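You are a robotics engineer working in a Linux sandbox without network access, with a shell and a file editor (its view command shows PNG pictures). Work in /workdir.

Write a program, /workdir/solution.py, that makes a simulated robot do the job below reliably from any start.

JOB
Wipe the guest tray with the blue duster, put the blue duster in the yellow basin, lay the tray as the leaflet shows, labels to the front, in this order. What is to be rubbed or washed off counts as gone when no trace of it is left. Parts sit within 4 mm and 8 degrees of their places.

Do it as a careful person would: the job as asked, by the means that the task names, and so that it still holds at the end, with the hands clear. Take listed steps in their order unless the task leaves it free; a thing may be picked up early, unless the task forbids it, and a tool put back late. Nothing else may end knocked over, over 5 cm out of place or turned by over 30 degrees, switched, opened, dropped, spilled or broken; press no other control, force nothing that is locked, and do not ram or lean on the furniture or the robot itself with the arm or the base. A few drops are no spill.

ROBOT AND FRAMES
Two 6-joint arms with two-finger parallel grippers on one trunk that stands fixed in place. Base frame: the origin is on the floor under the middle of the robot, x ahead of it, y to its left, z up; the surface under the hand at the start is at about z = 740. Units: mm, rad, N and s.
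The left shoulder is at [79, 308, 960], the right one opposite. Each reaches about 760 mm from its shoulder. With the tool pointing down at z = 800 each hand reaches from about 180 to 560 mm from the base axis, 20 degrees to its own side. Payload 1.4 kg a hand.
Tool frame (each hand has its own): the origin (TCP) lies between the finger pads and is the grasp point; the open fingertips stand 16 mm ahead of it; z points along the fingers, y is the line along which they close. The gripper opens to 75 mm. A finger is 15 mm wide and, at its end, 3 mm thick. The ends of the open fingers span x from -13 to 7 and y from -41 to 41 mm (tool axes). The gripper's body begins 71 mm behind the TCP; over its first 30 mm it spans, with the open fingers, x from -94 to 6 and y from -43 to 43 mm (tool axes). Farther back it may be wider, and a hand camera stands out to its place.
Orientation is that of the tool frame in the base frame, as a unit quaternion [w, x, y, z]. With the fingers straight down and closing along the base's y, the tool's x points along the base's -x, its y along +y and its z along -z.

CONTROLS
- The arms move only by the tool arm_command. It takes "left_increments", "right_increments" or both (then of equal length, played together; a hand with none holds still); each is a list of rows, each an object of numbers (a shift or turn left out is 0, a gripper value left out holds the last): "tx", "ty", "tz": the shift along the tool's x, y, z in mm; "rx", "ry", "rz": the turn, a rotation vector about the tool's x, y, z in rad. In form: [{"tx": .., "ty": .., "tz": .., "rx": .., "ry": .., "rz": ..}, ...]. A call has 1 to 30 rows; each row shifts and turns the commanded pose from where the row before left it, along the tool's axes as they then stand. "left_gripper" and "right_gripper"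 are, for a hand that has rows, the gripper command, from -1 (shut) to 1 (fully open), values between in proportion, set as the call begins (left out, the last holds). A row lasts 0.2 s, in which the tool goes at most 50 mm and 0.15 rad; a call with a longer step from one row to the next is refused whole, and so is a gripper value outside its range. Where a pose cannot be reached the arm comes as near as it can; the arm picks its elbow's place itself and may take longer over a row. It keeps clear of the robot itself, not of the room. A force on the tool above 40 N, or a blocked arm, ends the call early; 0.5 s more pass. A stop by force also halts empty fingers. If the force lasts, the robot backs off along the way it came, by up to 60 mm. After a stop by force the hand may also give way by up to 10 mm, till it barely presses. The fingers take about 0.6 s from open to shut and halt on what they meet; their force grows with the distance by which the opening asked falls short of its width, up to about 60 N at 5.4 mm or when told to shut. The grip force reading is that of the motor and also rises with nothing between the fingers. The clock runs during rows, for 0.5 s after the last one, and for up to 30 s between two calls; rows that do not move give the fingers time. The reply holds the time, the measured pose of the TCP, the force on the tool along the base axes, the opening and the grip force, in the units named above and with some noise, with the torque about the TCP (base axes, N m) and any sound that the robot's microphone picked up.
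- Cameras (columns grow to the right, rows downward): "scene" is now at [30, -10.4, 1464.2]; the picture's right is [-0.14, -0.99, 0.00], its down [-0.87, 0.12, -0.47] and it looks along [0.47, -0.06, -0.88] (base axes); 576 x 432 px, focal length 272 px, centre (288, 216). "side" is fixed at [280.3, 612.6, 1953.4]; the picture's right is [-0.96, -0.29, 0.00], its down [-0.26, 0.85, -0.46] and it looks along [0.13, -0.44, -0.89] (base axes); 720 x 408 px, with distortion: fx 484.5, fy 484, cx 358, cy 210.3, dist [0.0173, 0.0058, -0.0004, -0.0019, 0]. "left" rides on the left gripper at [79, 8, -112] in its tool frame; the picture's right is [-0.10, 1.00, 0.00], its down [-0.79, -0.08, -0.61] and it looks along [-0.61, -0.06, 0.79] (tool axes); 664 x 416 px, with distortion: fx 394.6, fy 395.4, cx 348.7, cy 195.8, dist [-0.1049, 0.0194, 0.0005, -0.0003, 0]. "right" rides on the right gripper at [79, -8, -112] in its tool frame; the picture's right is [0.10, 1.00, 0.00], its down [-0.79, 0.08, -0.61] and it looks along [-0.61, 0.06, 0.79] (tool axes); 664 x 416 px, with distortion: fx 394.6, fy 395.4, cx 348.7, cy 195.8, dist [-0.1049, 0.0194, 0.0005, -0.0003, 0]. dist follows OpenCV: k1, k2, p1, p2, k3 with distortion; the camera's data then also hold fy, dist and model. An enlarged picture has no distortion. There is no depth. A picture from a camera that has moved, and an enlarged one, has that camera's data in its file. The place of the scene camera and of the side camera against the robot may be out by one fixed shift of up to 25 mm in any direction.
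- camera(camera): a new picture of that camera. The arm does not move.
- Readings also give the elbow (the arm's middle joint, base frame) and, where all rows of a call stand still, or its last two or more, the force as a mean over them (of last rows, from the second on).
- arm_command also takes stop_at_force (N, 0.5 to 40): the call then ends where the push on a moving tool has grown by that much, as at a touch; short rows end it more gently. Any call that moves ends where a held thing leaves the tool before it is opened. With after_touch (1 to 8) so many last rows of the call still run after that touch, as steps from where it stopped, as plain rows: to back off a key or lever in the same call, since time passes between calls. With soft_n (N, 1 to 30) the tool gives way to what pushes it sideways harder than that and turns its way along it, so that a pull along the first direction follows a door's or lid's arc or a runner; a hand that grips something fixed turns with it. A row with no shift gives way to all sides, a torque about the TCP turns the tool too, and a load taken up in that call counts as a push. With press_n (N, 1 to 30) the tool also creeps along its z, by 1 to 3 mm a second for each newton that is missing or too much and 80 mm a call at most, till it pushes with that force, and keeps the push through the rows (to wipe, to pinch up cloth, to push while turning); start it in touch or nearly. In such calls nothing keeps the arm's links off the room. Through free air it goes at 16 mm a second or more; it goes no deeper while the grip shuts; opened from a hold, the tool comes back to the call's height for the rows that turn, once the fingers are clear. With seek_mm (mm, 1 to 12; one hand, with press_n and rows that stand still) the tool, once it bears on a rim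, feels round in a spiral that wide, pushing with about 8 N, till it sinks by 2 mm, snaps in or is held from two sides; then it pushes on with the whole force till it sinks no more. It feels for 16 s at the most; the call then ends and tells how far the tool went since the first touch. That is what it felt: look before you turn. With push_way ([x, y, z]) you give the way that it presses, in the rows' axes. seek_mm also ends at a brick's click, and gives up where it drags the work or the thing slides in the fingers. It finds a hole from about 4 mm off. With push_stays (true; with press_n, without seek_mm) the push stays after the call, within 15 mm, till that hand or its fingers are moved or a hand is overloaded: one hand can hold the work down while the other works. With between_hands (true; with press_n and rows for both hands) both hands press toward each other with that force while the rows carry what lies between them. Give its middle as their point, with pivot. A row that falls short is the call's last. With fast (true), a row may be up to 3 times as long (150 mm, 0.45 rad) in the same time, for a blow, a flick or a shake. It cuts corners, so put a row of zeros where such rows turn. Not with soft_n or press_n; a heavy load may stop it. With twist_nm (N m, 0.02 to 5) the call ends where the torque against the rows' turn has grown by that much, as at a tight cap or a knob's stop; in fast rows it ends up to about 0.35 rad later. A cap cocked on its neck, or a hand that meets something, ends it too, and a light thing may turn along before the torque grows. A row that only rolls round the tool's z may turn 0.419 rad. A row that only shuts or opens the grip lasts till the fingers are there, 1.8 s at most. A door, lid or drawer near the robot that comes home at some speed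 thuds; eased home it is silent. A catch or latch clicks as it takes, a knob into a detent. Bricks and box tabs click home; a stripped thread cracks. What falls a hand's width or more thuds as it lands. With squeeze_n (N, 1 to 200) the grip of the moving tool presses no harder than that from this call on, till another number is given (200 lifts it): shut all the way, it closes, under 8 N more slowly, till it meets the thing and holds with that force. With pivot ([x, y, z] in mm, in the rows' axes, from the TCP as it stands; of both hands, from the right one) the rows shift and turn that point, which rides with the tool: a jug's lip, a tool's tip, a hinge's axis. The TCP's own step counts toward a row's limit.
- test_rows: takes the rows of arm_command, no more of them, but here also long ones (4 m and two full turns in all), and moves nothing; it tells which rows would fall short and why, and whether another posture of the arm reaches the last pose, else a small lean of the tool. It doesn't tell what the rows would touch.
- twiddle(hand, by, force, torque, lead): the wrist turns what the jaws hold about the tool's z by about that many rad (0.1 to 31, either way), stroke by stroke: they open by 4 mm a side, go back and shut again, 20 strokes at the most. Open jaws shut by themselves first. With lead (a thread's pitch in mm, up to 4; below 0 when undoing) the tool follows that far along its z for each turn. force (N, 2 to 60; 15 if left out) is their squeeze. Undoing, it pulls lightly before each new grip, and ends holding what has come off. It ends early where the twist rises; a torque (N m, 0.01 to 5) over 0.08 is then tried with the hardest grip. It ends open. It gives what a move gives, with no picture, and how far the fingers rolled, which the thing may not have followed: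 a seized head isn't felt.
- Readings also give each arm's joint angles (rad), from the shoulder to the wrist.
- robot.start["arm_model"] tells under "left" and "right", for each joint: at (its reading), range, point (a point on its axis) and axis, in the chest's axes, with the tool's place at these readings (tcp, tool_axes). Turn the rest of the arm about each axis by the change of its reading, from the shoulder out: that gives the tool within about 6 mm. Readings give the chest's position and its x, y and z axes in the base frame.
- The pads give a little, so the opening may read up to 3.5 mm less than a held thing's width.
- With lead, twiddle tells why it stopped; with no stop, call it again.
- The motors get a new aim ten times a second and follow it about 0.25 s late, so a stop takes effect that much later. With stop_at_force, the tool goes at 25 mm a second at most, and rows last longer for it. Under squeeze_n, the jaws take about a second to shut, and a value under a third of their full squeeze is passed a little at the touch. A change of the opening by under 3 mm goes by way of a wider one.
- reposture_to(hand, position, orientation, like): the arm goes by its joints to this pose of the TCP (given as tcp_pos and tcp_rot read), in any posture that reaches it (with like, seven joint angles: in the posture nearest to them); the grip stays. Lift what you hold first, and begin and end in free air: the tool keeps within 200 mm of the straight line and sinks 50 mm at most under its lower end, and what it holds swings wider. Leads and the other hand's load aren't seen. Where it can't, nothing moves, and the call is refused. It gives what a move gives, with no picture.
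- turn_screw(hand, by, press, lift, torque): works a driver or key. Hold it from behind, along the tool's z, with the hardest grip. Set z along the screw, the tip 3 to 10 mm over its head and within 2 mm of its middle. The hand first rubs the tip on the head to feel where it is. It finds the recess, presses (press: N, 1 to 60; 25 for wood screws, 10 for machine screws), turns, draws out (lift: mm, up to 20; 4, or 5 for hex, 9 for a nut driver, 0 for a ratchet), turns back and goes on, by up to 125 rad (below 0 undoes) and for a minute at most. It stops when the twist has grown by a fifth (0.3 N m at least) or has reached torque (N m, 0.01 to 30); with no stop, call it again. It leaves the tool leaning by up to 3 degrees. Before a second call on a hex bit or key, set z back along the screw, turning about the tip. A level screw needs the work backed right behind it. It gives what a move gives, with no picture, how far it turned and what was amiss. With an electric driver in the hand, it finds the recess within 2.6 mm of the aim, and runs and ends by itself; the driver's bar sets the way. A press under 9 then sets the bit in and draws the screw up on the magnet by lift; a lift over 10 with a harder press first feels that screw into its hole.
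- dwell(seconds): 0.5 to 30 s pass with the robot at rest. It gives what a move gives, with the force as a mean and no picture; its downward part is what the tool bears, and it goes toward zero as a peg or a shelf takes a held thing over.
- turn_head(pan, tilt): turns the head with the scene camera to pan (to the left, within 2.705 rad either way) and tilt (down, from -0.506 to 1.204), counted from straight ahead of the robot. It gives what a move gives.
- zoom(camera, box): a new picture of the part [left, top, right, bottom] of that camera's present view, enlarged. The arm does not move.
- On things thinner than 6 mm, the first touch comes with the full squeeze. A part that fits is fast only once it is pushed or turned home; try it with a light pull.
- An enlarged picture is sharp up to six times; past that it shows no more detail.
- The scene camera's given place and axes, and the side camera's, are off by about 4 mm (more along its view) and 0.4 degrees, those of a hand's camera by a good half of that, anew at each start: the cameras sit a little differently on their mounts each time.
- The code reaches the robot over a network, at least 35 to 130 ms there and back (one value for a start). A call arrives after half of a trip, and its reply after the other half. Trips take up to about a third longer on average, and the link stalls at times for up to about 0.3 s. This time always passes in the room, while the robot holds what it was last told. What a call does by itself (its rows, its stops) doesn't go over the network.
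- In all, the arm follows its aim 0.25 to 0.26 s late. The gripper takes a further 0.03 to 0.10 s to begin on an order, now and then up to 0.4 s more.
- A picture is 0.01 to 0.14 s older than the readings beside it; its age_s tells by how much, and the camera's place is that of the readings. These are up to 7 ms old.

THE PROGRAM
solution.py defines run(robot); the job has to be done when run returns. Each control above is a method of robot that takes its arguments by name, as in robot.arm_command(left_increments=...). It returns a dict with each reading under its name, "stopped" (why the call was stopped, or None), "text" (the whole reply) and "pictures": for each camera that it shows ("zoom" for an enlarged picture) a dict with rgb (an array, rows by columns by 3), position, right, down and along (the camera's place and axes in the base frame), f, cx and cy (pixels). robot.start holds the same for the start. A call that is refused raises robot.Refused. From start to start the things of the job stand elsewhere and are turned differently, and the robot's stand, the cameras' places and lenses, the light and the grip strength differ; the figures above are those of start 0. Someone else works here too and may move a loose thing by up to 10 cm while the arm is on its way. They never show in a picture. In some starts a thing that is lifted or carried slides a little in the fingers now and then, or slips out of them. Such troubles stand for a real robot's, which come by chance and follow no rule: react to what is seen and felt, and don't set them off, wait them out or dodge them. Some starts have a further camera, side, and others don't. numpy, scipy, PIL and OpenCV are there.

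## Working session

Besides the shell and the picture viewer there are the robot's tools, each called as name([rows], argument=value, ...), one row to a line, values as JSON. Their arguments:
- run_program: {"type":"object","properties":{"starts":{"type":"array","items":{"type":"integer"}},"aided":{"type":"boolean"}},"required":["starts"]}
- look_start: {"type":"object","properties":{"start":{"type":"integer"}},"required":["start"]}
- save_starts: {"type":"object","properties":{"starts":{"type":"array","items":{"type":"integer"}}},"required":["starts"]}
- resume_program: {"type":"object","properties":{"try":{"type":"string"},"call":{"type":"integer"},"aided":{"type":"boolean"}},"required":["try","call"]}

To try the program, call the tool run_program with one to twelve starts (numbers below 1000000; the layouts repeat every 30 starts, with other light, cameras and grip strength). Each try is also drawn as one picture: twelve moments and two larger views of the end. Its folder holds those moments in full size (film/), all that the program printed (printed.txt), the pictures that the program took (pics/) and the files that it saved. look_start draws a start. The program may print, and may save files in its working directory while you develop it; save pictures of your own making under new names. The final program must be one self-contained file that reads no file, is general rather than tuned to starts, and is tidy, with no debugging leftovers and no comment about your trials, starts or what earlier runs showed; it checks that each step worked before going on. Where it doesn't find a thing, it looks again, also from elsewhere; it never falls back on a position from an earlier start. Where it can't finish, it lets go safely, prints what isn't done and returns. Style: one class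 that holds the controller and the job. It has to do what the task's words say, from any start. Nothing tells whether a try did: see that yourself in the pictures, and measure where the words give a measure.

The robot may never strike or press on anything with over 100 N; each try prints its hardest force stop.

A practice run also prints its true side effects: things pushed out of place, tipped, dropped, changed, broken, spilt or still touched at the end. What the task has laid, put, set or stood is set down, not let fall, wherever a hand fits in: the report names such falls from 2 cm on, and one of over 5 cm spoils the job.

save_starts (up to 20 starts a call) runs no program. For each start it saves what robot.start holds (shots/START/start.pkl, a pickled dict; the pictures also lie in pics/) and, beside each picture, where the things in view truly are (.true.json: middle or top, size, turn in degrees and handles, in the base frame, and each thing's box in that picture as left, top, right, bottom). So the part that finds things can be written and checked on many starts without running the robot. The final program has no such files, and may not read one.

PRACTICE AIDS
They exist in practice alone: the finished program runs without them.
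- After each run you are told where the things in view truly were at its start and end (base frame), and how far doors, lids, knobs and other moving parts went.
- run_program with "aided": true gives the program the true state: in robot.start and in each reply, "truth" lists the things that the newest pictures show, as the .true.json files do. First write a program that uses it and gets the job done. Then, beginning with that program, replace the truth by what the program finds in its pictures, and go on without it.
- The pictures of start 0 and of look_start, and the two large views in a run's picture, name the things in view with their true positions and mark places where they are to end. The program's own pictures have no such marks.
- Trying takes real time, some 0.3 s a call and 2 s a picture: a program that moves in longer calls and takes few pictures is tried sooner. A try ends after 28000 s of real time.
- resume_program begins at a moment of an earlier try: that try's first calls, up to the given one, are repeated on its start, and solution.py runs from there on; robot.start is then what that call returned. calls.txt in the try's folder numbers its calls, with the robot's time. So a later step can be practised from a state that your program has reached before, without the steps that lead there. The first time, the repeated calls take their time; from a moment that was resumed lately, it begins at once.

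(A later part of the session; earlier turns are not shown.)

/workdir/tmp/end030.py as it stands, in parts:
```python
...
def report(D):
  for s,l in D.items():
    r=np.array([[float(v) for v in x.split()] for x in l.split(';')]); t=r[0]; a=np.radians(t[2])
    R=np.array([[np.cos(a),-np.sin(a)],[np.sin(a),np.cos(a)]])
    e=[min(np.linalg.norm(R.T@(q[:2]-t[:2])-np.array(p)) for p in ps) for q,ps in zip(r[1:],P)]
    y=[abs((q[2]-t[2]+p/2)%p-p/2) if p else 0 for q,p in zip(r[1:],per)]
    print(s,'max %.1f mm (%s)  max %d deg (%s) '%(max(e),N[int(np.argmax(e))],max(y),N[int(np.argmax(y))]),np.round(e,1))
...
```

run_program(starts=[136,137,138,139,140,141,142,143,144,145,146,147])

```text
start 136: the program ran to its end; ended at 1178 s after 720 calls; force stops 0; side effects: none; picture: runs/031_start136/film.png
truly, at the start (base frame, mm): blue duster middle [307.0, -230.0, 750.0]; guest tray middle [370.0, 76.0, 750.0], turned -90.0 degrees; basin top [306.0, -230.0, 744.0], turned -80.0 degrees; teak bottle stand middle [230.0, 469.0, 752.0], turned -95.0 degrees; shampoo miniature middle [303.0, 297.0, 787.0], turned -42.0 degrees; conditioner miniature middle [386.0, 638.0, 787.0], turned 96.0 degrees; shower gel miniature middle [381.0, 413.0, 787.0], turned 84.0 degrees; body lotion miniature middle [496.0, 365.0, 787.0], turned 14.0 degrees; teak carton rack middle [684.0, 381.0, 755.0], turned -162.0 degrees; dental kit carton middle [555.0, 243.0, 790.0], turned -7.0 degrees; vanity kit carton middle [304.0, 390.0, 777.0], turned 68.0 degrees; shower cap carton middle [238.0, 630.0, 777.0], turned 138.0 degrees; grey soap dish middle [501.0, 466.0, 749.0], turned -115.0 degrees; wrapped guest soap middle [501.0, 606.0, 751.0], turned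 177.0 degrees; teak coaster middle [721.0, -202.0, 748.0], turned 129.0 degrees; paper glass cover middle [615.0, -422.0, 748.0], turned 10.0 degrees
truly, at the end (base frame, mm): blue duster middle [305.0, -229.0, 752.0]; guest tray middle [370.0, 76.0, 750.0], turned -90.0 degrees; basin top [306.0, -230.0, 744.0], turned -80.0 degrees; teak bottle stand middle [372.0, 135.0, 756.0], turned 90.0 degrees; shampoo miniature middle [372.0, 203.0, 797.0], turned -90.0 degrees; conditioner miniature middle [372.0, 158.0, 797.0], turned -90.0 degrees; shower gel miniature middle [372.0, 112.0, 797.0], turned -90.0 degrees; body lotion miniature middle [372.0, 66.0, 797.0], turned -91.0 degrees; teak carton rack middle [456.0, 135.0, 759.0], turned 90.0 degrees; dental kit carton middle [455.0, 194.0, 800.0], turned -90.0 degrees; vanity kit carton middle [457.0, 135.0, 787.0], turned -90.0 degrees; shower cap carton middle [457.0, 74.0, 787.0], turned -90.0 degrees; grey soap dish middle [294.0, 133.0, 753.0], turned 90.0 degrees; wrapped guest soap middle [293.0, 133.0, 759.0], turned -90.0 degrees; teak coaster middle [325.0, -43.0, 752.0], turned 144.0 degrees; tooth glass middle [422.0, -40.0, 793.0], turned -54.0 degrees
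Not done: laying the front glass, laying the front cover

start 137: the program ran to its end; ended at 1175 s after 673 calls; force stops 0; side effects: none; picture: runs/031_start137/film.png
truly, at the start (base frame, mm): blue duster middle [356.0, -206.0, 750.0]; guest tray middle [388.0, 107.0, 750.0], turned -94.0 degrees; basin top [355.0, -207.0, 744.0], turned -77.0 degrees; teak bottle stand middle [291.0, 439.0, 752.0], turned -78.0 degrees; shampoo miniature middle [488.0, 614.0, 787.0], turned -119.0 degrees; conditioner miniature middle [421.0, 597.0, 787.0], turned -59.0 degrees; shower gel miniature middle [383.0, 382.0, 787.0], turned 85.0 degrees; body lotion miniature middle [296.0, 595.0, 787.0], turned -166.0 degrees; teak carton rack middle [482.0, 459.0, 755.0], turned -89.0 degrees; dental kit carton middle [589.0, 290.0, 790.0], turned 118.0 degrees; vanity kit carton middle [377.0, 517.0, 777.0], turned 142.0 degrees; shower cap carton middle [624.0, 537.0, 777.0], turned 169.0 degrees; grey soap dish middle [597.0, 444.0, 749.0], turned 130.0 degrees; wrapped guest soap middle [741.0, 482.0, 751.0], turned 100.0 degrees; teak coaster middle [596.0, -61.0, 748.0], turned -161.0 degrees; tooth glass middle [584.0, 46.0, 783.0], turned -139.0 degrees
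truly, at the end (base frame, mm): blue duster middle [356.0, -207.0, 752.0]; guest tray middle [388.0, 107.0, 750.0], turned -94.0 degrees; basin top [355.0, -207.0, 744.0], turned -77.0 degrees; teak bottle stand middle [395.0, 165.0, 756.0], turned -94.0 degrees; shampoo miniature middle [400.0, 233.0, 797.0], turned -98.0 degrees; conditioner miniature middle [396.0, 189.0, 797.0], turned -94.0 degrees; shower gel miniature middle [394.0, 143.0, 797.0], turned -95.0 degrees; body lotion miniature middle [389.0, 96.0, 797.0], turned -95.0 degrees; teak carton rack middle [477.0, 160.0, 759.0], turned -95.0 degrees; dental kit carton middle [482.0, 220.0, 800.0], turned -95.0 degrees; vanity kit carton middle [477.0, 159.0, 787.0], turned -95.0 degrees; shower cap carton middle [472.0, 99.0, 787.0], turned -95.0 degrees; grey soap dish middle [317.0, 170.0, 753.0], turned 86.0 degrees; wrapped guest soap middle [317.0, 170.0, 759.0], turned -94.0 degrees; teak coaster middle [336.0, -9.0, 752.0], turned 149.0 degrees; tooth glass middle [429.0, -15.0, 793.0], turned -144.0 degrees
Done: tray wiped, duster in the basin, tray laid.

start 138: the program ran to its end; ended at 1064 s after 610 calls; force stops 0; side effects: none; picture: runs/031_start138/film.png
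truly, at the start (base frame, mm): blue duster middle [315.0, -312.0, 750.0]; guest tray middle [325.0, 1.0, 750.0], turned -92.0 degrees; basin top [314.0, -313.0, 744.0], turned -88.0 degrees; teak bottle stand middle [229.0, 339.0, 752.0], turned -92.0 degrees; shampoo miniature middle [257.0, 493.0, 787.0], turned 38.0 degrees; conditioner miniature middle [532.0, 517.0, 787.0], turned 89.0 degrees; shower gel miniature middle [312.0, 253.0, 787.0], turned 75.0 degrees; body lotion miniature middle [344.0, 405.0, 787.0], turned -102.0 degrees; teak carton rack middle [479.0, 344.0, 755.0], turned -102.0 degrees; dental kit carton middle [309.0, 347.0, 790.0], turned 153.0 degrees; vanity kit carton middle [468.0, 533.0, 777.0], turned 112.0 degrees; shower cap carton middle [367.0, 326.0, 777.0], turned -85.0 degrees; grey soap dish middle [586.0, 417.0, 749.0], turned -99.0 degrees; wrapped guest soap middle [570.0, 315.0, 751.0], turned -62.0 degrees; teak coaster middle [647.0, -321.0, 748.0], turned 4.0 degrees; tooth glass middle [521.0, -290.0, 783.0], turned 34.0 degrees
truly, at the end (base frame, mm): blue duster middle [308.0, -313.0, 752.0]; guest tray middle [326.0, 1.0, 750.0], turned -92.0 degrees; basin top [314.0, -313.0, 744.0], turned -88.0 degrees; teak bottle stand middle [328.0, 59.0, 756.0], turned -92.0 degrees; shampoo miniature middle [330.0, 128.0, 797.0], turned -92.0 degrees; conditioner miniature middle [330.0, 82.0, 797.0], turned -91.0 degrees; shower gel miniature middle [328.0, 36.0, 797.0], turned -95.0 degrees; body lotion miniature middle [327.0, -11.0, 797.0], turned -93.0 degrees; teak carton rack middle [412.0, 57.0, 759.0], turned 88.0 degrees; dental kit carton middle [414.0, 116.0, 800.0], turned -93.0 degrees; vanity kit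 carton middle [412.0, 57.0, 787.0], turned -92.0 degrees; shower cap carton middle [411.0, -2.0, 787.0], turned -93.0 degrees; grey soap dish middle [253.0, 61.0, 753.0], turned -92.0 degrees; wrapped guest soap middle [252.0, 60.0, 759.0], turned -91.0 degrees; teak coaster middle [370.0, -120.0, 752.0], turned -72.0 degrees; tooth glass middle [278.0, -117.0, 793.0], turned 123.0 degrees
Done: tray wiped, duster in the basin, tray laid.

start 139: the program ran to its end; ended at 1654 s after 994 calls; force stops 0; side effects: none; picture: runs/031_start139/film.png
truly, at the start (base frame, mm): blue duster middle [387.0, -350.0, 750.0]; guest tray middle [460.0, 0.0, 750.0], turned -90.0 degrees; basin top [387.0, -351.0, 744.0], turned -89.0 degrees; teak bottle stand middle [333.0, 296.0, 752.0], turned -83.0 degrees; shampoo miniature middle [284.0, 154.0, 787.0], turned -98.0 degrees; conditioner miniature middle [455.0, 457.0, 787.0], turned -158.0 degrees; shower gel miniature middle [445.0, 239.0, 787.0], turned -51.0 degrees; body lotion miniature middle [393.0, 508.0, 787.0], turned 64.0 degrees; teak carton rack middle [516.0, 299.0, 755.0], turned -90.0 degrees; dental kit carton middle [653.0, -69.0, 790.0], turned 84.0 degrees; vanity kit carton middle [415.0, 376.0, 777.0], turned 128.0 degrees; shower cap carton middle [591.0, 485.0, 777.0], turned 146.0 degrees; grey soap dish middle [733.0, 355.0, 749.0], turned 73.0 degrees; wrapped guest soap middle [424.0, 304.0, 751.0], turned 171.0 degrees; teak coaster middle [647.0, -245.0, 748.0], turned 1.0 degrees; tooth glass middle [745.0, -254.0, 783.0], turned -160.0 degrees
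truly, at the end (base frame, mm): blue duster middle [394.0, -352.0, 752.0]; guest tray middle [461.0, 0.0, 750.0], turned -90.0 degrees; basin top [387.0, -351.0, 744.0], turned -89.0 degrees; teak bottle stand middle [462.0, 58.0, 756.0], turned -91.0 degrees; shampoo miniature middle [464.0, 126.0, 797.0], turned -93.0 degrees; conditioner miniature middle [462.0, 82.0, 797.0], turned -90.0 degrees; shower gel miniature middle [461.0, 35.0, 797.0], turned -90.0 degrees; body lotion miniature middle [461.0, -12.0, 797.0], turned -90.0 degrees; teak carton rack middle [546.0, 57.0, 759.0], turned -91.0 degrees; dental kit carton middle [548.0, 118.0, 800.0], turned -91.0 degrees; vanity kit carton middle [547.0, 57.0, 787.0], turned -91.0 degrees; shower cap carton middle [544.0, -3.0, 787.0], turned -92.0 degrees; grey soap dish middle [386.0, 59.0, 753.0], turned 89.0 degrees; wrapped guest soap middle [384.0, 59.0, 759.0], turned -91.0 degrees; teak coaster middle [414.0, -119.0, 752.0], turned -44.0 degrees; tooth glass middle [414.0, -119.0, 793.0], turned -144.0 degrees
Done: tray wiped, duster in the basin, tray laid.

start 140: the program ran to its end; ended at 993 s after 561 calls; force stops 0; side effects: none; picture: runs/031_start140/film.png
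truly, at the start (base frame, mm): blue duster middle [332.0, -365.0, 750.0]; guest tray middle [357.0, -49.0, 750.0], turned -101.0 degrees; basin top [332.0, -365.0, 744.0], turned -91.0 degrees; teak bottle stand middle [232.0, 286.0, 752.0], turned -93.0 degrees; shampoo miniature middle [307.0, 211.0, 787.0], turned -96.0 degrees; conditioner miniature middle [259.0, 481.0, 787.0], turned 167.0 degrees; shower gel miniature middle [396.0, 247.0, 787.0], turned -165.0 degrees; body lotion miniature middle [315.0, 318.0, 787.0], turned -103.0 degrees; teak carton rack middle [461.0, 278.0, 755.0], turned -91.0 degrees; dental kit carton middle [696.0, 238.0, 790.0], turned -118.0 degrees; vanity kit carton middle [390.0, 445.0, 777.0], turned 108.0 degrees; shower cap carton middle [334.0, 472.0, 777.0], turned -178.0 degrees; grey soap dish middle [593.0, 360.0, 749.0], turned -178.0 degrees; wrapped guest soap middle [552.0, 258.0, 751.0], turned 5.0 degrees; teak coaster middle [467.0, -312.0, 748.0], turned -85.0 degrees; tooth glass middle [539.0, -575.0, 783.0], turned -44.0 degrees
truly, at the end (base frame, mm): blue duster middle [329.0, -368.0, 752.0]; guest tray middle [358.0, -49.0, 750.0], turned -101.0 degrees; basin top [332.0, -365.0, 744.0], turned -91.0 degrees; teak bottle stand middle [370.0, 7.0, 756.0], turned 80.0 degrees; shampoo miniature middle [383.0, 76.0, 797.0], turned -100.0 degrees; conditioner miniature middle [374.0, 29.0, 797.0], turned -103.0 degrees; shower gel miniature middle [367.0, -15.0, 797.0], turned -101.0 degrees; body lotion miniature middle [358.0, -61.0, 797.0], turned -101.0 degrees; teak carton rack middle [452.0, -7.0, 759.0], turned -101.0 degrees; dental kit carton middle [465.0, 52.0, 800.0], turned -102.0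 degrees; vanity kit carton middle [452.0, -7.0, 787.0], turned -102.0 degrees; shower cap carton middle [440.0, -66.0, 787.0], turned -101.0 degrees; grey soap dish middle [295.0, 21.0, 753.0], turned 79.0 degrees; wrapped guest soap middle [295.0, 21.0, 759.0], turned -101.0 degrees; teak coaster middle [384.0, -173.0, 752.0], turned -37.0 degrees; tooth glass middle [290.0, -157.0, 793.0], turned -147.0 degrees
Done: tray wiped, duster in the basin, tray laid.

start 141: the program ran to its end; ended at 1203 s after 687 calls; force stops 0; side effects: none; picture: runs/031_start141/film.png
truly, at the start (base frame, mm): blue duster middle [355.0, -203.0, 750.0]; guest tray middle [406.0, 155.0, 750.0], turned -90.0 degrees; basin top [355.0, -203.0, 744.0], turned -102.0 degrees; teak bottle stand middle [313.0, 494.0, 752.0], turned -104.0 degrees; shampoo miniature middle [579.0, 96.0, 787.0], turned 21.0 degrees; conditioner miniature middle [400.0, 553.0, 787.0], turned 73.0 degrees; shower gel miniature middle [242.0, 346.0, 787.0], turned -7.0 degrees; body lotion miniature middle [618.0, 562.0, 787.0], turned 113.0 degrees; teak carton rack middle [469.0, 629.0, 755.0], turned -86.0 degrees; dental kit carton middle [602.0, 649.0, 790.0], turned -2.0 degrees; vanity kit carton middle [315.0, 674.0, 777.0], turned 108.0 degrees; shower cap carton middle [414.0, 421.0, 777.0], turned 85.0 degrees; grey soap dish middle [587.0, 445.0, 749.0], turned -110.0 degrees; wrapped guest soap middle [716.0, 491.0, 751.0], turned -60.0 degrees; teak coaster middle [604.0, -13.0, 748.0], turned -149.0 degrees; tooth glass middle [593.0, -123.0, 783.0], turned 20.0 degrees
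truly, at the end (base frame, mm): blue duster middle [347.0, -202.0, 753.0]; guest tray middle [406.0, 155.0, 750.0], turned -90.0 degrees; basin top [355.0, -203.0, 744.0], turned -102.0 degrees; teak bottle stand middle [407.0, 213.0, 756.0], turned 90.0 degrees; shampoo miniature middle [407.0, 282.0, 797.0], turned -90.0 degrees; conditioner miniature middle [408.0, 236.0, 797.0], turned -90.0 degrees; shower gel miniature middle [407.0, 190.0, 797.0], turned -90.0 degrees; body lotion miniature middle [408.0, 144.0, 797.0], turned -93.0 degrees; teak carton rack middle [490.0, 213.0, 759.0], turned 89.0 degrees; dental kit carton middle [491.0, 273.0, 800.0], turned -91.0 degrees; vanity kit carton middle [491.0, 212.0, 787.0], turned -91.0 degrees; shower cap carton middle [490.0, 153.0, 787.0], turned -91.0 degrees; grey soap dish middle [331.0, 212.0, 753.0], turned 90.0 degrees; wrapped guest soap middle [331.0, 213.0, 759.0], turned -90.0 degrees; teak coaster middle [457.0, 37.0, 752.0], turned 167.0 degrees; tooth glass middle [360.0, 36.0, 793.0], turned 35.0 degrees
Done: tray wiped, duster in the basin, tray laid.

start 142: the program ran to its end; ended at 1178 s after 675 calls; force stops 0; side effects: none; picture: runs/031_start142/film.png
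truly, at the start (base frame, mm): blue duster middle [289.0, -123.0, 750.0]; guest tray middle [337.0, 184.0, 750.0], turned -96.0 degrees; basin top [289.0, -124.0, 744.0], turned -87.0 degrees; teak bottle stand middle [280.0, 506.0, 752.0], turned -91.0 degrees; shampoo miniature middle [272.0, 742.0, 787.0], turned 62.0 degrees; conditioner miniature middle [642.0, 580.0, 787.0], turned 155.0 degrees; shower gel miniature middle [549.0, 286.0, 787.0], turned 148.0 degrees; body lotion miniature middle [221.0, 658.0, 787.0], turned 97.0 degrees; teak carton rack middle [525.0, 680.0, 755.0], turned 1.0 degrees; dental kit carton middle [509.0, 422.0, 790.0], turned 80.0 degrees; vanity kit carton middle [349.0, 431.0, 777.0], turned 71.0 degrees; shower cap carton middle [618.0, 517.0, 777.0], turned -89.0 degrees; grey soap dish middle [456.0, 585.0, 749.0], turned 130.0 degrees; wrapped guest soap middle [438.0, 482.0, 751.0], turned -51.0 degrees; teak coaster middle [659.0, -117.0, 748.0], turned 101.0 degrees; tooth glass middle [540.0, -1.0, 783.0], turned -124.0 degrees
truly, at the end (base frame, mm): blue duster middle [285.0, -123.0, 752.0]; guest tray middle [337.0, 184.0, 750.0], turned -96.0 degrees; basin top [289.0, -124.0, 744.0], turned -87.0 degrees; teak bottle stand middle [345.0, 242.0, 756.0], turned -96.0 degrees; shampoo miniature middle [353.0, 309.0, 797.0], turned -91.0 degrees; conditioner miniature middle [348.0, 265.0, 797.0], turned -96.0 degrees; shower gel miniature middle [342.0, 219.0, 797.0], turned -96.0 degrees; body lotion miniature middle [338.0, 173.0, 797.0], turned -99.0 degrees; teak carton rack middle [428.0, 235.0, 759.0], turned -96.0 degrees; dental kit carton middle [434.0, 295.0, 800.0], turned -97.0 degrees; vanity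 kit carton middle [428.0, 235.0, 787.0], turned -96.0 degrees; shower cap carton middle [422.0, 175.0, 787.0], turned -96.0 degrees; grey soap dish middle [268.0, 249.0, 753.0], turned 83.0 degrees; wrapped guest soap middle [268.0, 249.0, 759.0], turned -97.0 degrees; teak coaster middle [281.0, 70.0, 752.0], turned 173.0 degrees; tooth glass middle [375.0, 61.0, 793.0], turned 19.0 degrees
Done: tray wiped, duster in the basin, tray laid.

start 143: the program ran to its end; ended at 1258 s after 684 calls; force stops 0; side effects: none; picture: runs/031_start143/film.png
truly, at the start (base frame, mm): blue duster middle [331.0, -324.0, 750.0]; guest tray middle [337.0, -14.0, 750.0], turned -97.0 degrees; basin top [331.0, -324.0, 744.0], turned -92.0 degrees; teak bottle stand middle [246.0, 342.0, 752.0], turned -93.0 degrees; shampoo miniature middle [464.0, 241.0, 787.0], turned -157.0 degrees; conditioner miniature middle [383.0, 469.0, 787.0], turned 2.0 degrees; shower gel miniature middle [359.0, 221.0, 787.0], turned 171.0 degrees; body lotion miniature middle [363.0, 375.0, 787.0], turned 113.0 degrees; teak carton rack middle [629.0, 319.0, 755.0], turned 162.0 degrees; dental kit carton middle [583.0, 22.0, 790.0], turned 141.0 degrees; vanity kit carton middle [359.0, 521.0, 777.0], turned 179.0 degrees; shower cap carton middle [491.0, 414.0, 777.0], turned -10.0 degrees; grey soap dish middle [503.0, 526.0, 749.0], turned 150.0 degrees; wrapped guest soap middle [585.0, 226.0, 751.0], turned 23.0 degrees; teak coaster middle [476.0, -337.0, 748.0], turned 92.0 degrees; tooth glass middle [582.0, -127.0, 783.0], turned 155.0 degrees
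truly, at the end (base frame, mm): blue duster middle [331.0, -325.0, 753.0]; guest tray middle [337.0, -14.0, 750.0], turned -97.0 degrees; basin top [331.0, -324.0, 744.0], turned -92.0 degrees; teak bottle stand middle [347.0, 42.0, 756.0], turned 83.0 degrees; shampoo miniature middle [355.0, 112.0, 797.0], turned -98.0 degrees; conditioner miniature middle [351.0, 66.0, 797.0], turned -97.0 degrees; shower gel miniature middle [345.0, 20.0, 797.0], turned -98.0 degrees; body lotion miniature middle [338.0, -26.0, 797.0], turned -99.0 degrees; teak carton rack middle [430.0, 33.0, 759.0], turned 82.0 degrees; dental kit carton middle [438.0, 92.0, 800.0], turned -98.0 degrees; vanity kit carton middle [430.0, 34.0, 787.0], turned -97.0 degrees; shower cap carton middle [422.0, -27.0, 787.0], turned -98.0 degrees; grey soap dish middle [270.0, 52.0, 753.0], turned 83.0 degrees; wrapped guest soap middle [270.0, 52.0, 759.0], turned -98.0 degrees; teak coaster middle [374.0, -136.0, 752.0], turned -158.0 degrees; tooth glass middle [277.0, -128.0, 793.0], turned 133.0 degrees
Done: tray wiped, duster in the basin, tray laid.

start 144: the program ran to its end; ended at 1193 s after 751 calls; force stops 0; side effects: none; picture: runs/031_start144/film.png
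truly, at the start (base frame, mm): blue duster middle [303.0, -230.0, 750.0]; guest tray middle [425.0, 109.0, 750.0], turned 95.0 degrees; basin top [303.0, -230.0, 744.0], turned -90.0 degrees; teak bottle stand middle [230.0, 500.0, 752.0], turned -95.0 degrees; shampoo miniature middle [323.0, 378.0, 787.0], turned -58.0 degrees; conditioner miniature middle [217.0, 247.0, 787.0], turned -13.0 degrees; shower gel miniature middle [381.0, 649.0, 787.0], turned -45.0 degrees; body lotion miniature middle [419.0, 349.0, 787.0], turned -116.0 degrees; teak carton rack middle [462.0, 617.0, 755.0], turned 97.0 degrees; dental kit carton middle [311.0, 486.0, 790.0], turned 21.0 degrees; vanity kit carton middle [315.0, 580.0, 777.0], turned -74.0 degrees; shower cap carton middle [372.0, 582.0, 777.0], turned -110.0 degrees; grey soap dish middle [531.0, 407.0, 749.0], turned 17.0 degrees; wrapped guest soap middle [692.0, 485.0, 751.0], turned -86.0 degrees; teak coaster middle [652.0, -219.0, 748.0], turned 109.0 degrees; tooth glass middle [737.0, -262.0, 783.0], turned 100.0 degrees
truly, at the end (base frame, mm): blue duster middle [309.0, -233.0, 754.0]; guest tray middle [425.0, 109.0, 750.0], turned 95.0 degrees; basin top [303.0, -230.0, 744.0], turned -90.0 degrees; teak bottle stand middle [421.0, 167.0, 756.0], turned 96.0 degrees; shampoo miniature middle [415.0, 235.0, 797.0], turned -82.0 degrees; conditioner miniature middle [418.0, 189.0, 797.0], turned -79.0 degrees; shower gel miniature middle [423.0, 145.0, 797.0], turned -84.0 degrees; body lotion miniature middle [428.0, 99.0, 797.0], turned -84.0 degrees; teak carton rack middle [503.0, 175.0, 759.0], turned 95.0 degrees; dental kit carton middle [499.0, 234.0, 800.0], turned -85.0 degrees; vanity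 kit carton middle [503.0, 175.0, 787.0], turned -85.0 degrees; shower cap carton middle [508.0, 116.0, 787.0], turned -85.0 degrees; grey soap dish middle [346.0, 160.0, 753.0], turned -85.0 degrees; wrapped guest soap middle [343.0, 160.0, 759.0], turned -85.0 degrees; teak coaster middle [391.0, -14.0, 752.0], turned 98.0 degrees; tooth glass middle [392.0, -13.0, 793.0], turned 16.0 degrees
Done: tray wiped, duster in the basin, tray laid.

start 145: the program ran to its end; ended at 1264 s after 770 calls; force stops 0; side effects: none; picture: runs/031_start145/film.png
truly, at the start (base frame, mm): blue duster middle [344.0, -298.0, 750.0]; guest tray middle [411.0, 45.0, 750.0], turned -90.0 degrees; basin top [344.0, -298.0, 744.0], turned -86.0 degrees; teak bottle stand middle [270.0, 367.0, 752.0], turned -90.0 degrees; shampoo miniature middle [384.0, 353.0, 787.0], turned 108.0 degrees; conditioner miniature middle [411.0, 541.0, 787.0], turned -159.0 degrees; shower gel miniature middle [631.0, 439.0, 787.0], turned 6.0 degrees; body lotion miniature middle [597.0, 115.0, 787.0], turned -116.0 degrees; teak carton rack middle [593.0, 567.0, 755.0], turned 5.0 degrees; dental kit carton middle [434.0, 268.0, 790.0], turned -166.0 degrees; vanity kit carton middle [457.0, 333.0, 777.0], turned 84.0 degrees; shower cap carton middle [445.0, 421.0, 777.0], turned 103.0 degrees; grey soap dish middle [755.0, 353.0, 749.0], turned -18.0 degrees; wrapped guest soap middle [567.0, 284.0, 751.0], turned 156.0 degrees; teak coaster middle [541.0, -196.0, 748.0], turned -149.0 degrees; tooth glass middle [603.0, -29.0, 783.0], turned -23.0 degrees
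truly, at the end (base frame, mm): blue duster middle [347.0, -300.0, 753.0]; guest tray middle [411.0, 45.0, 750.0], turned -90.0 degrees; basin top [344.0, -298.0, 744.0], turned -86.0 degrees; teak bottle stand middle [412.0, 104.0, 756.0], turned 90.0 degrees; shampoo miniature middle [414.0, 173.0, 797.0], turned -90.0 degrees; conditioner miniature middle [414.0, 126.0, 797.0], turned -90.0 degrees; shower gel miniature middle [413.0, 81.0, 797.0], turned -91.0 degrees; body lotion miniature middle [413.0, 36.0, 797.0], turned -91.0 degrees; teak carton rack middle [496.0, 103.0, 759.0], turned -90.0 degrees; dental kit carton middle [496.0, 162.0, 800.0], turned -91.0 degrees; vanity kit carton middle [496.0, 103.0, 787.0], turned -91.0 degrees; shower cap carton middle [495.0, 44.0, 787.0], turned -90.0 degrees; grey soap dish middle [335.0, 104.0, 753.0], turned -90.0 degrees; wrapped guest soap middle [335.0, 104.0, 759.0], turned -90.0 degrees; teak coaster middle [459.0, -72.0, 752.0], turned -175.0 degrees; tooth glass middle [367.0, -72.0, 793.0], turned -69.0 degrees
Done: tray wiped, duster in the basin, tray laid.

start 146: the program ran to its end; ended at 1006 s after 576 calls; force stops 0; side effects: none; picture: runs/031_start146/film.png
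truly, at the start (base frame, mm): blue duster middle [300.0, -293.0, 750.0]; guest tray middle [360.0, 50.0, 750.0], turned -90.0 degrees; basin top [300.0, -293.0, 744.0], turned -93.0 degrees; teak bottle stand middle [229.0, 446.0, 752.0], turned -95.0 degrees; shampoo miniature middle [531.0, 226.0, 787.0], turned 176.0 degrees; conditioner miniature middle [323.0, 549.0, 787.0], turned 162.0 degrees; shower gel miniature middle [223.0, 272.0, 787.0], turned -106.0 degrees; body lotion miniature middle [655.0, 314.0, 787.0], turned -123.0 degrees; teak carton rack middle [439.0, 354.0, 755.0], turned -98.0 degrees; dental kit carton middle [307.0, 323.0, 790.0], turned -90.0 degrees; vanity kit carton middle [535.0, 65.0, 777.0], turned -70.0 degrees; shower cap carton middle [528.0, 575.0, 777.0], turned 93.0 degrees; grey soap dish middle [597.0, 469.0, 749.0], turned 7.0 degrees; wrapped guest soap middle [567.0, 311.0, 751.0], turned -140.0 degrees; teak coaster middle [443.0, -483.0, 748.0], turned 42.0 degrees; tooth glass middle [596.0, -277.0, 783.0], turned 57.0 degrees
truly, at the end (base frame, mm): blue duster middle [294.0, -292.0, 753.0]; guest tray middle [360.0, 50.0, 750.0], turned -90.0 degrees; basin top [300.0, -293.0, 744.0], turned -93.0 degrees; teak bottle stand middle [362.0, 107.0, 756.0], turned 90.0 degrees; shampoo miniature middle [361.0, 177.0, 797.0], turned -91.0 degrees; conditioner miniature middle [362.0, 130.0, 797.0], turned -91.0 degrees; shower gel miniature middle [363.0, 85.0, 797.0], turned -89.0 degrees; body lotion miniature middle [362.0, 39.0, 797.0], turned -92.0 degrees; teak carton rack middle [446.0, 109.0, 759.0], turned -91.0 degrees; dental kit carton middle [446.0, 169.0, 800.0], turned -90.0 degrees; vanity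 kit carton middle [446.0, 109.0, 787.0], turned -91.0 degrees; shower cap carton middle [446.0, 48.0, 787.0], turned -91.0 degrees; grey soap dish middle [285.0, 107.0, 753.0], turned -90.0 degrees; wrapped guest soap middle [285.0, 107.0, 759.0], turned -90.0 degrees; teak coaster middle [409.0, -69.0, 752.0], turned 86.0 degrees; tooth glass middle [315.0, -69.0, 793.0], turned 13.0 degrees
Done: tray wiped, duster in the basin, tray laid.

start 147: the program ran to its end; ended at 1255 s after 760 calls; force stops 0; side effects: none; picture: runs/031_start147/film.png
truly, at the start (base frame, mm): blue duster middle [242.0, -374.0, 750.0]; guest tray middle [305.0, -48.0, 750.0], turned -92.0 degrees; basin top [241.0, -374.0, 744.0], turned -80.0 degrees; teak bottle stand middle [210.0, 364.0, 752.0], turned 88.0 degrees; shampoo miniature middle [360.0, 207.0, 787.0], turned 95.0 degrees; conditioner miniature middle [236.0, 173.0, 787.0], turned 6.0 degrees; shower gel miniature middle [502.0, 256.0, 787.0], turned -47.0 degrees; body lotion miniature middle [350.0, 331.0, 787.0], turned -128.0 degrees; teak carton rack middle [431.0, 296.0, 755.0], turned 88.0 degrees; dental kit carton middle [536.0, 413.0, 790.0], turned -169.0 degrees; vanity kit carton middle [408.0, 435.0, 777.0], turned 13.0 degrees; shower cap carton middle [575.0, 248.0, 777.0], turned 48.0 degrees; grey soap dish middle [658.0, 261.0, 749.0], turned 73.0 degrees; wrapped guest soap middle [510.0, 127.0, 751.0], turned 80.0 degrees; teak coaster middle [401.0, -288.0, 748.0], turned -86.0 degrees; tooth glass middle [412.0, -384.0, 783.0], turned -114.0 degrees
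truly, at the end (base frame, mm): blue duster middle [241.0, -374.0, 751.0]; guest tray middle [305.0, -48.0, 750.0], turned -92.0 degrees; basin top [241.0, -374.0, 744.0], turned -80.0 degrees; teak bottle stand middle [310.0, 9.0, 756.0], turned -92.0 degrees; shampoo miniature middle [312.0, 78.0, 797.0], turned -91.0 degrees; conditioner miniature middle [310.0, 33.0, 797.0], turned -92.0 degrees; shower gel miniature middle [309.0, -14.0, 797.0], turned -92.0 degrees; body lotion miniature middle [309.0, -59.0, 797.0], turned -92.0 degrees; teak carton rack middle [392.0, 7.0, 759.0], turned -93.0 degrees; dental kit carton middle [395.0, 66.0, 800.0], turned -93.0 degrees; vanity kit carton middle [393.0, 8.0, 787.0], turned -93.0 degrees; shower cap carton middle [390.0, -52.0, 787.0], turned -93.0 degrees; grey soap dish middle [231.0, 11.0, 753.0], turned -92.0 degrees; wrapped guest soap middle [232.0, 12.0, 759.0], turned -92.0 degrees; teak coaster middle [351.0, -168.0, 752.0], turned -120.0 degrees; tooth glass middle [350.0, -168.0, 793.0], turned 165.0 degrees
Done: tray wiped, duster in the basin, tray laid.
```

```bash
cd /workdir; cat > tmp/end031.py <<'E'
from end030 import report
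D={
136:"370 76 -90;372 135 90;372 203 -90;372 158 -90;372 112 -90;372 66 -91;456 135 90;455 194 -90;457 135 -90;457 74 -90;294 133 90;293 133 -90;325 -43 0;422 -40 0",
137:"388 107 -94;395 165 -94;400 233 -98;396 189 -94;394 143 -95;389 96 -95;477 160 -95;482 220 -95;477 159 -95;472 99 -95;317 170 86;317 170 -94;336 -9 0;429 -15 0",
138:"326 1 -92;328 59 -92;330 128 -92;330 82 -91;328 36 -95;327 -11 -93;412 57 88;414 116 -93;412 57 -92;411 -2 -93;253 61 -92;252 60 -91;370 -120 0;278 -117 0",
139:"461 0 -90;462 58 -91;464 126 -93;462 82 -90;461 35 -90;461 -12 -90;546 57 -91;548 118 -91;547 57 -91;544 -3 -92;386 59 89;384 59 -91;414 -119 0;414 -119 0",
140:"358 -49 -101;370 7 80;383 76 -100;374 29 -103;367 -15 -101;358 -61 -101;452 -7 -101;465 52 -102;452 -7 -102;440 -66 -101;295 21 79;295 21 -101;384 -173 0;290 -157 0",
141:"406 155 -90;407 213 90;407 282 -90;408 236 -90;407 190 -90;408 144 -93;490 213 89;491 273 -91;491 212 -91;490 153 -91;331 212 90;331 213 -90;457 37 0;360 36 0",
142:"337 184 -96;345 242 -96;353 309 -91;348 265 -96;342 219 -96;338 173 -99;428 235 -96;434 295 -97;428 235 -96;422 175 -96;268 249 83;268 249 -97;281 70 0;375 61 0",
143:"337 -14 -97;347 42 83;355 112 -98;351 66 -97;345 20 -98;338 -26 -99;430 33 82;438 92 -98;430 34 -97;422 -27 -98;270 52 83;270 52 -98;374 -136 0;277 -128 0",
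144:"425 109 -85;421 167 96;415 235 -82;418 189 -79;423 145 -84;428 99 -84;503 175 95;499 234 -85;503 175 -85;508 116 -85;346 160 -85;343 160 -85;391 -14 0;392 -13 0",
145:"411 45 -90;412 104 90;414 173 -90;414 126 -90;413 81 -91;413 36 -91;496 103 -90;496 162 -91;496 103 -91;495 44 -90;335 104 -90;335 104 -90;459 -72 0;367 -72 0",
146:"360 50 -90;362 107 90;361 177 -91;362 130 -91;363 85 -89;362 39 -92;446 109 -91;446 169 -90;446 109 -91;446 48 -91;285 107 -90;285 107 -90;409 -69 0;315 -69 0",
147:"305 -48 -92;310 9 -92;312 78 -91;310 33 -92;309 -14 -92;309 -59 -92;392 7 -93;395 66 -93;393 8 -93;390 -52 -93;231 11 -92;232 12 -92;351 -168 0;350 -168 0"}
if __name__=='__main__': report(D)
E
python3 tmp/end031.py; for s in $(seq 136 147); do echo "$s: $(grep -A1 dwell runs/031_start$s/calls.txt | tr '\n' '|')"; done; python3 tmp/fin.py 031 end $(seq 136 147); sed -n '/def search/,$p' dev/ctl.py; sed -n '/def visit/,/def first_survey/p' dev/ctl.py
```

```text
136 max 3.2 mm (glass)  max 1 deg (lotion)  [1.  0.  1.  1.  1.  1.4 0.  2.2 2.  1.4 2.2 0.5 3.2]
137 max 2.0 mm (gel)  max 4 deg (shampoo)  [1.  1.3 1.4 2.  0.3 1.1 1.6 0.2 0.7 0.2 0.2 1.5 0.7]
138 max 2.4 mm (shampoo)  max 3 deg (gel)  [2.  2.4 0.8 1.2 1.1 1.4 1.1 1.4 2.  0.6 1.9 2.  1.6]
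139 max 2.2 mm (soap)  max 3 deg (shampoo)  [1.  1.4 1.4 2.  2.2 1.  2.  1.4 2.2 1.  2.2 2.1 2.1]
140 max 1.9 mm (coaster)  max 2 deg (cond)  [1.2 1.4 1.8 0.4 0.8 1.4 1.7 1.4 1.6 1.3 1.3 1.9 1.2]
141 max 1.1 mm (glass)  max 3 deg (lotion)  [1.  1.  0.  1.  0.  1.  0.  1.  1.  1.  0.  1.1 1.1]
142 max 2.5 mm (dental)  max 5 deg (shampoo)  [0.5 1.3 0.8 0.8 0.2 2.2 2.5 2.2 2.  0.7 0.7 1.4 0.7]
143 max 2.5 mm (coaster)  max 2 deg (lotion)  [1.6 0.6 2.1 1.8 0.9 1.6 2.4 1.8 1.1 0.8 0.8 2.5 2.1]
144 max 2.4 mm (cap)  max 6 deg (cond)  [0.9 1.2 2.1 1.3 0.8 1.8 0.4 1.8 2.4 0.8 2.2 1.1 1.5]
145 max 2.5 mm (coaster)  max 1 deg (gel)  [1.4 1.4 1.  1.  2.  0.  1.  0.  1.4 1.4 1.4 2.5 1.8]
146 max 1.4 mm (dental)  max 2 deg (lotion)  [1.  1.  1.  1.  0.  1.4 1.4 1.4 1.  1.  1.  1.1 0.5]
147 max 2.4 mm (lotion)  max 1 deg (shampoo)  [1.3 1.  0.2 1.2 2.4 0.  1.3 1.4 1.  1.9 0.6 0.2 0.9]
136: 83 295.1 s dwell|84 301.7 s arm_command|--|410 762.6 s dwell|411 763.4 s reposture_to|--|518 915.4 s dwell|519 917.4 s arm_command|--|583 1011.0 s dwell|584 1011.7 s reposture_to|
137: 
138: 
139: 
140: 
141: 54 143.1 s dwell|55 143.2 s zoom|--|177 421.9 s dwell|178 422.8 s reposture_to|--|276 585.9 s dwell|277 586.1 s zoom|--|548 1008.0 s dwell|549 1008.8 s reposture_to|
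142: 203 444.6 s dwell|204 445.5 s reposture_to|
143: 
144: 
145: 63 182.3 s dwell|64 185.9 s arm_command|
146: 89 315.4 s dwell|90 321.1 s arm_command|
147: 
    def search(self):
        """Looks from the hands for what the head has not found: where it was, in the shadows, elsewhere."""
        sought = [thing for thing in self.missing([self.basin] + self.parts) if thing.searches < 3]
        for thing in sought:
            thing.searches += 1
            if thing.last is not None:
                thing.T = thing.last
                self.visit(thing, outlooks=(250 * UP,))
        places = places_within(self.region, 110, 25) + 8 * UP
        places = places[(clearance(places[:, None], 0.0, self.obstacles()) > 5)
                        & (np.minimum(*(radius_from(arm, places) for arm in self.arms)) < 760)]
        hidden_by_parts, hidden_by_leaflet = (
            ~unobstructed(self.head.T[:3, 3], places, np.zeros(len(places)), screens)
            for screens in (self.standing(self.leaflet), self.standing(*self.parts)))
        unseen = 0.03 + hidden_by_parts + 0.1 * hidden_by_leaflet
        for place in (place for thing in self.missing(sought) for place in thing.lost_at):
            unseen *= 1 + 20 * np.exp(-((places - place)[:, :2] ** 2).sum(1) / 80 ** 2)
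        near = np.linalg.norm(places[:, None] - places, axis=-1) < 150
        for _ in range(12):
            if not self.missing(sought):
                break
            k = np.argmax(near @ unseen)
            arm = nearest(self.arms, places[k])
            self.calibrate(arm)
            if self.travel(arm, viewpoint(arm, places[k], self.obstacles())):
                view = self.look(arm)
                self.find_missing(view, places[k, :2, None] + [-220, 220])
                unseen[near[k] & in_frame(view, project(view, places)[0], 30)
                       & unobstructed(view.T[:3, 3], places, np.zeros(len(places)), view.screens)] = 0
            unseen[near[k]] *= 0.3
    def visit(self, thing, **options):
        """Takes the nearer hand to where it sees a thing, and looks at it."""
        arm = nearest(self.arms, middle_of(thing))
        self.calibrate(arm)
        return (thing.T is not None and self.travel(arm, viewpoint(arm, middle_of(thing), self.obstacles(), **options))
                and self.sight(arm, thing))

    def first_survey(self):
```

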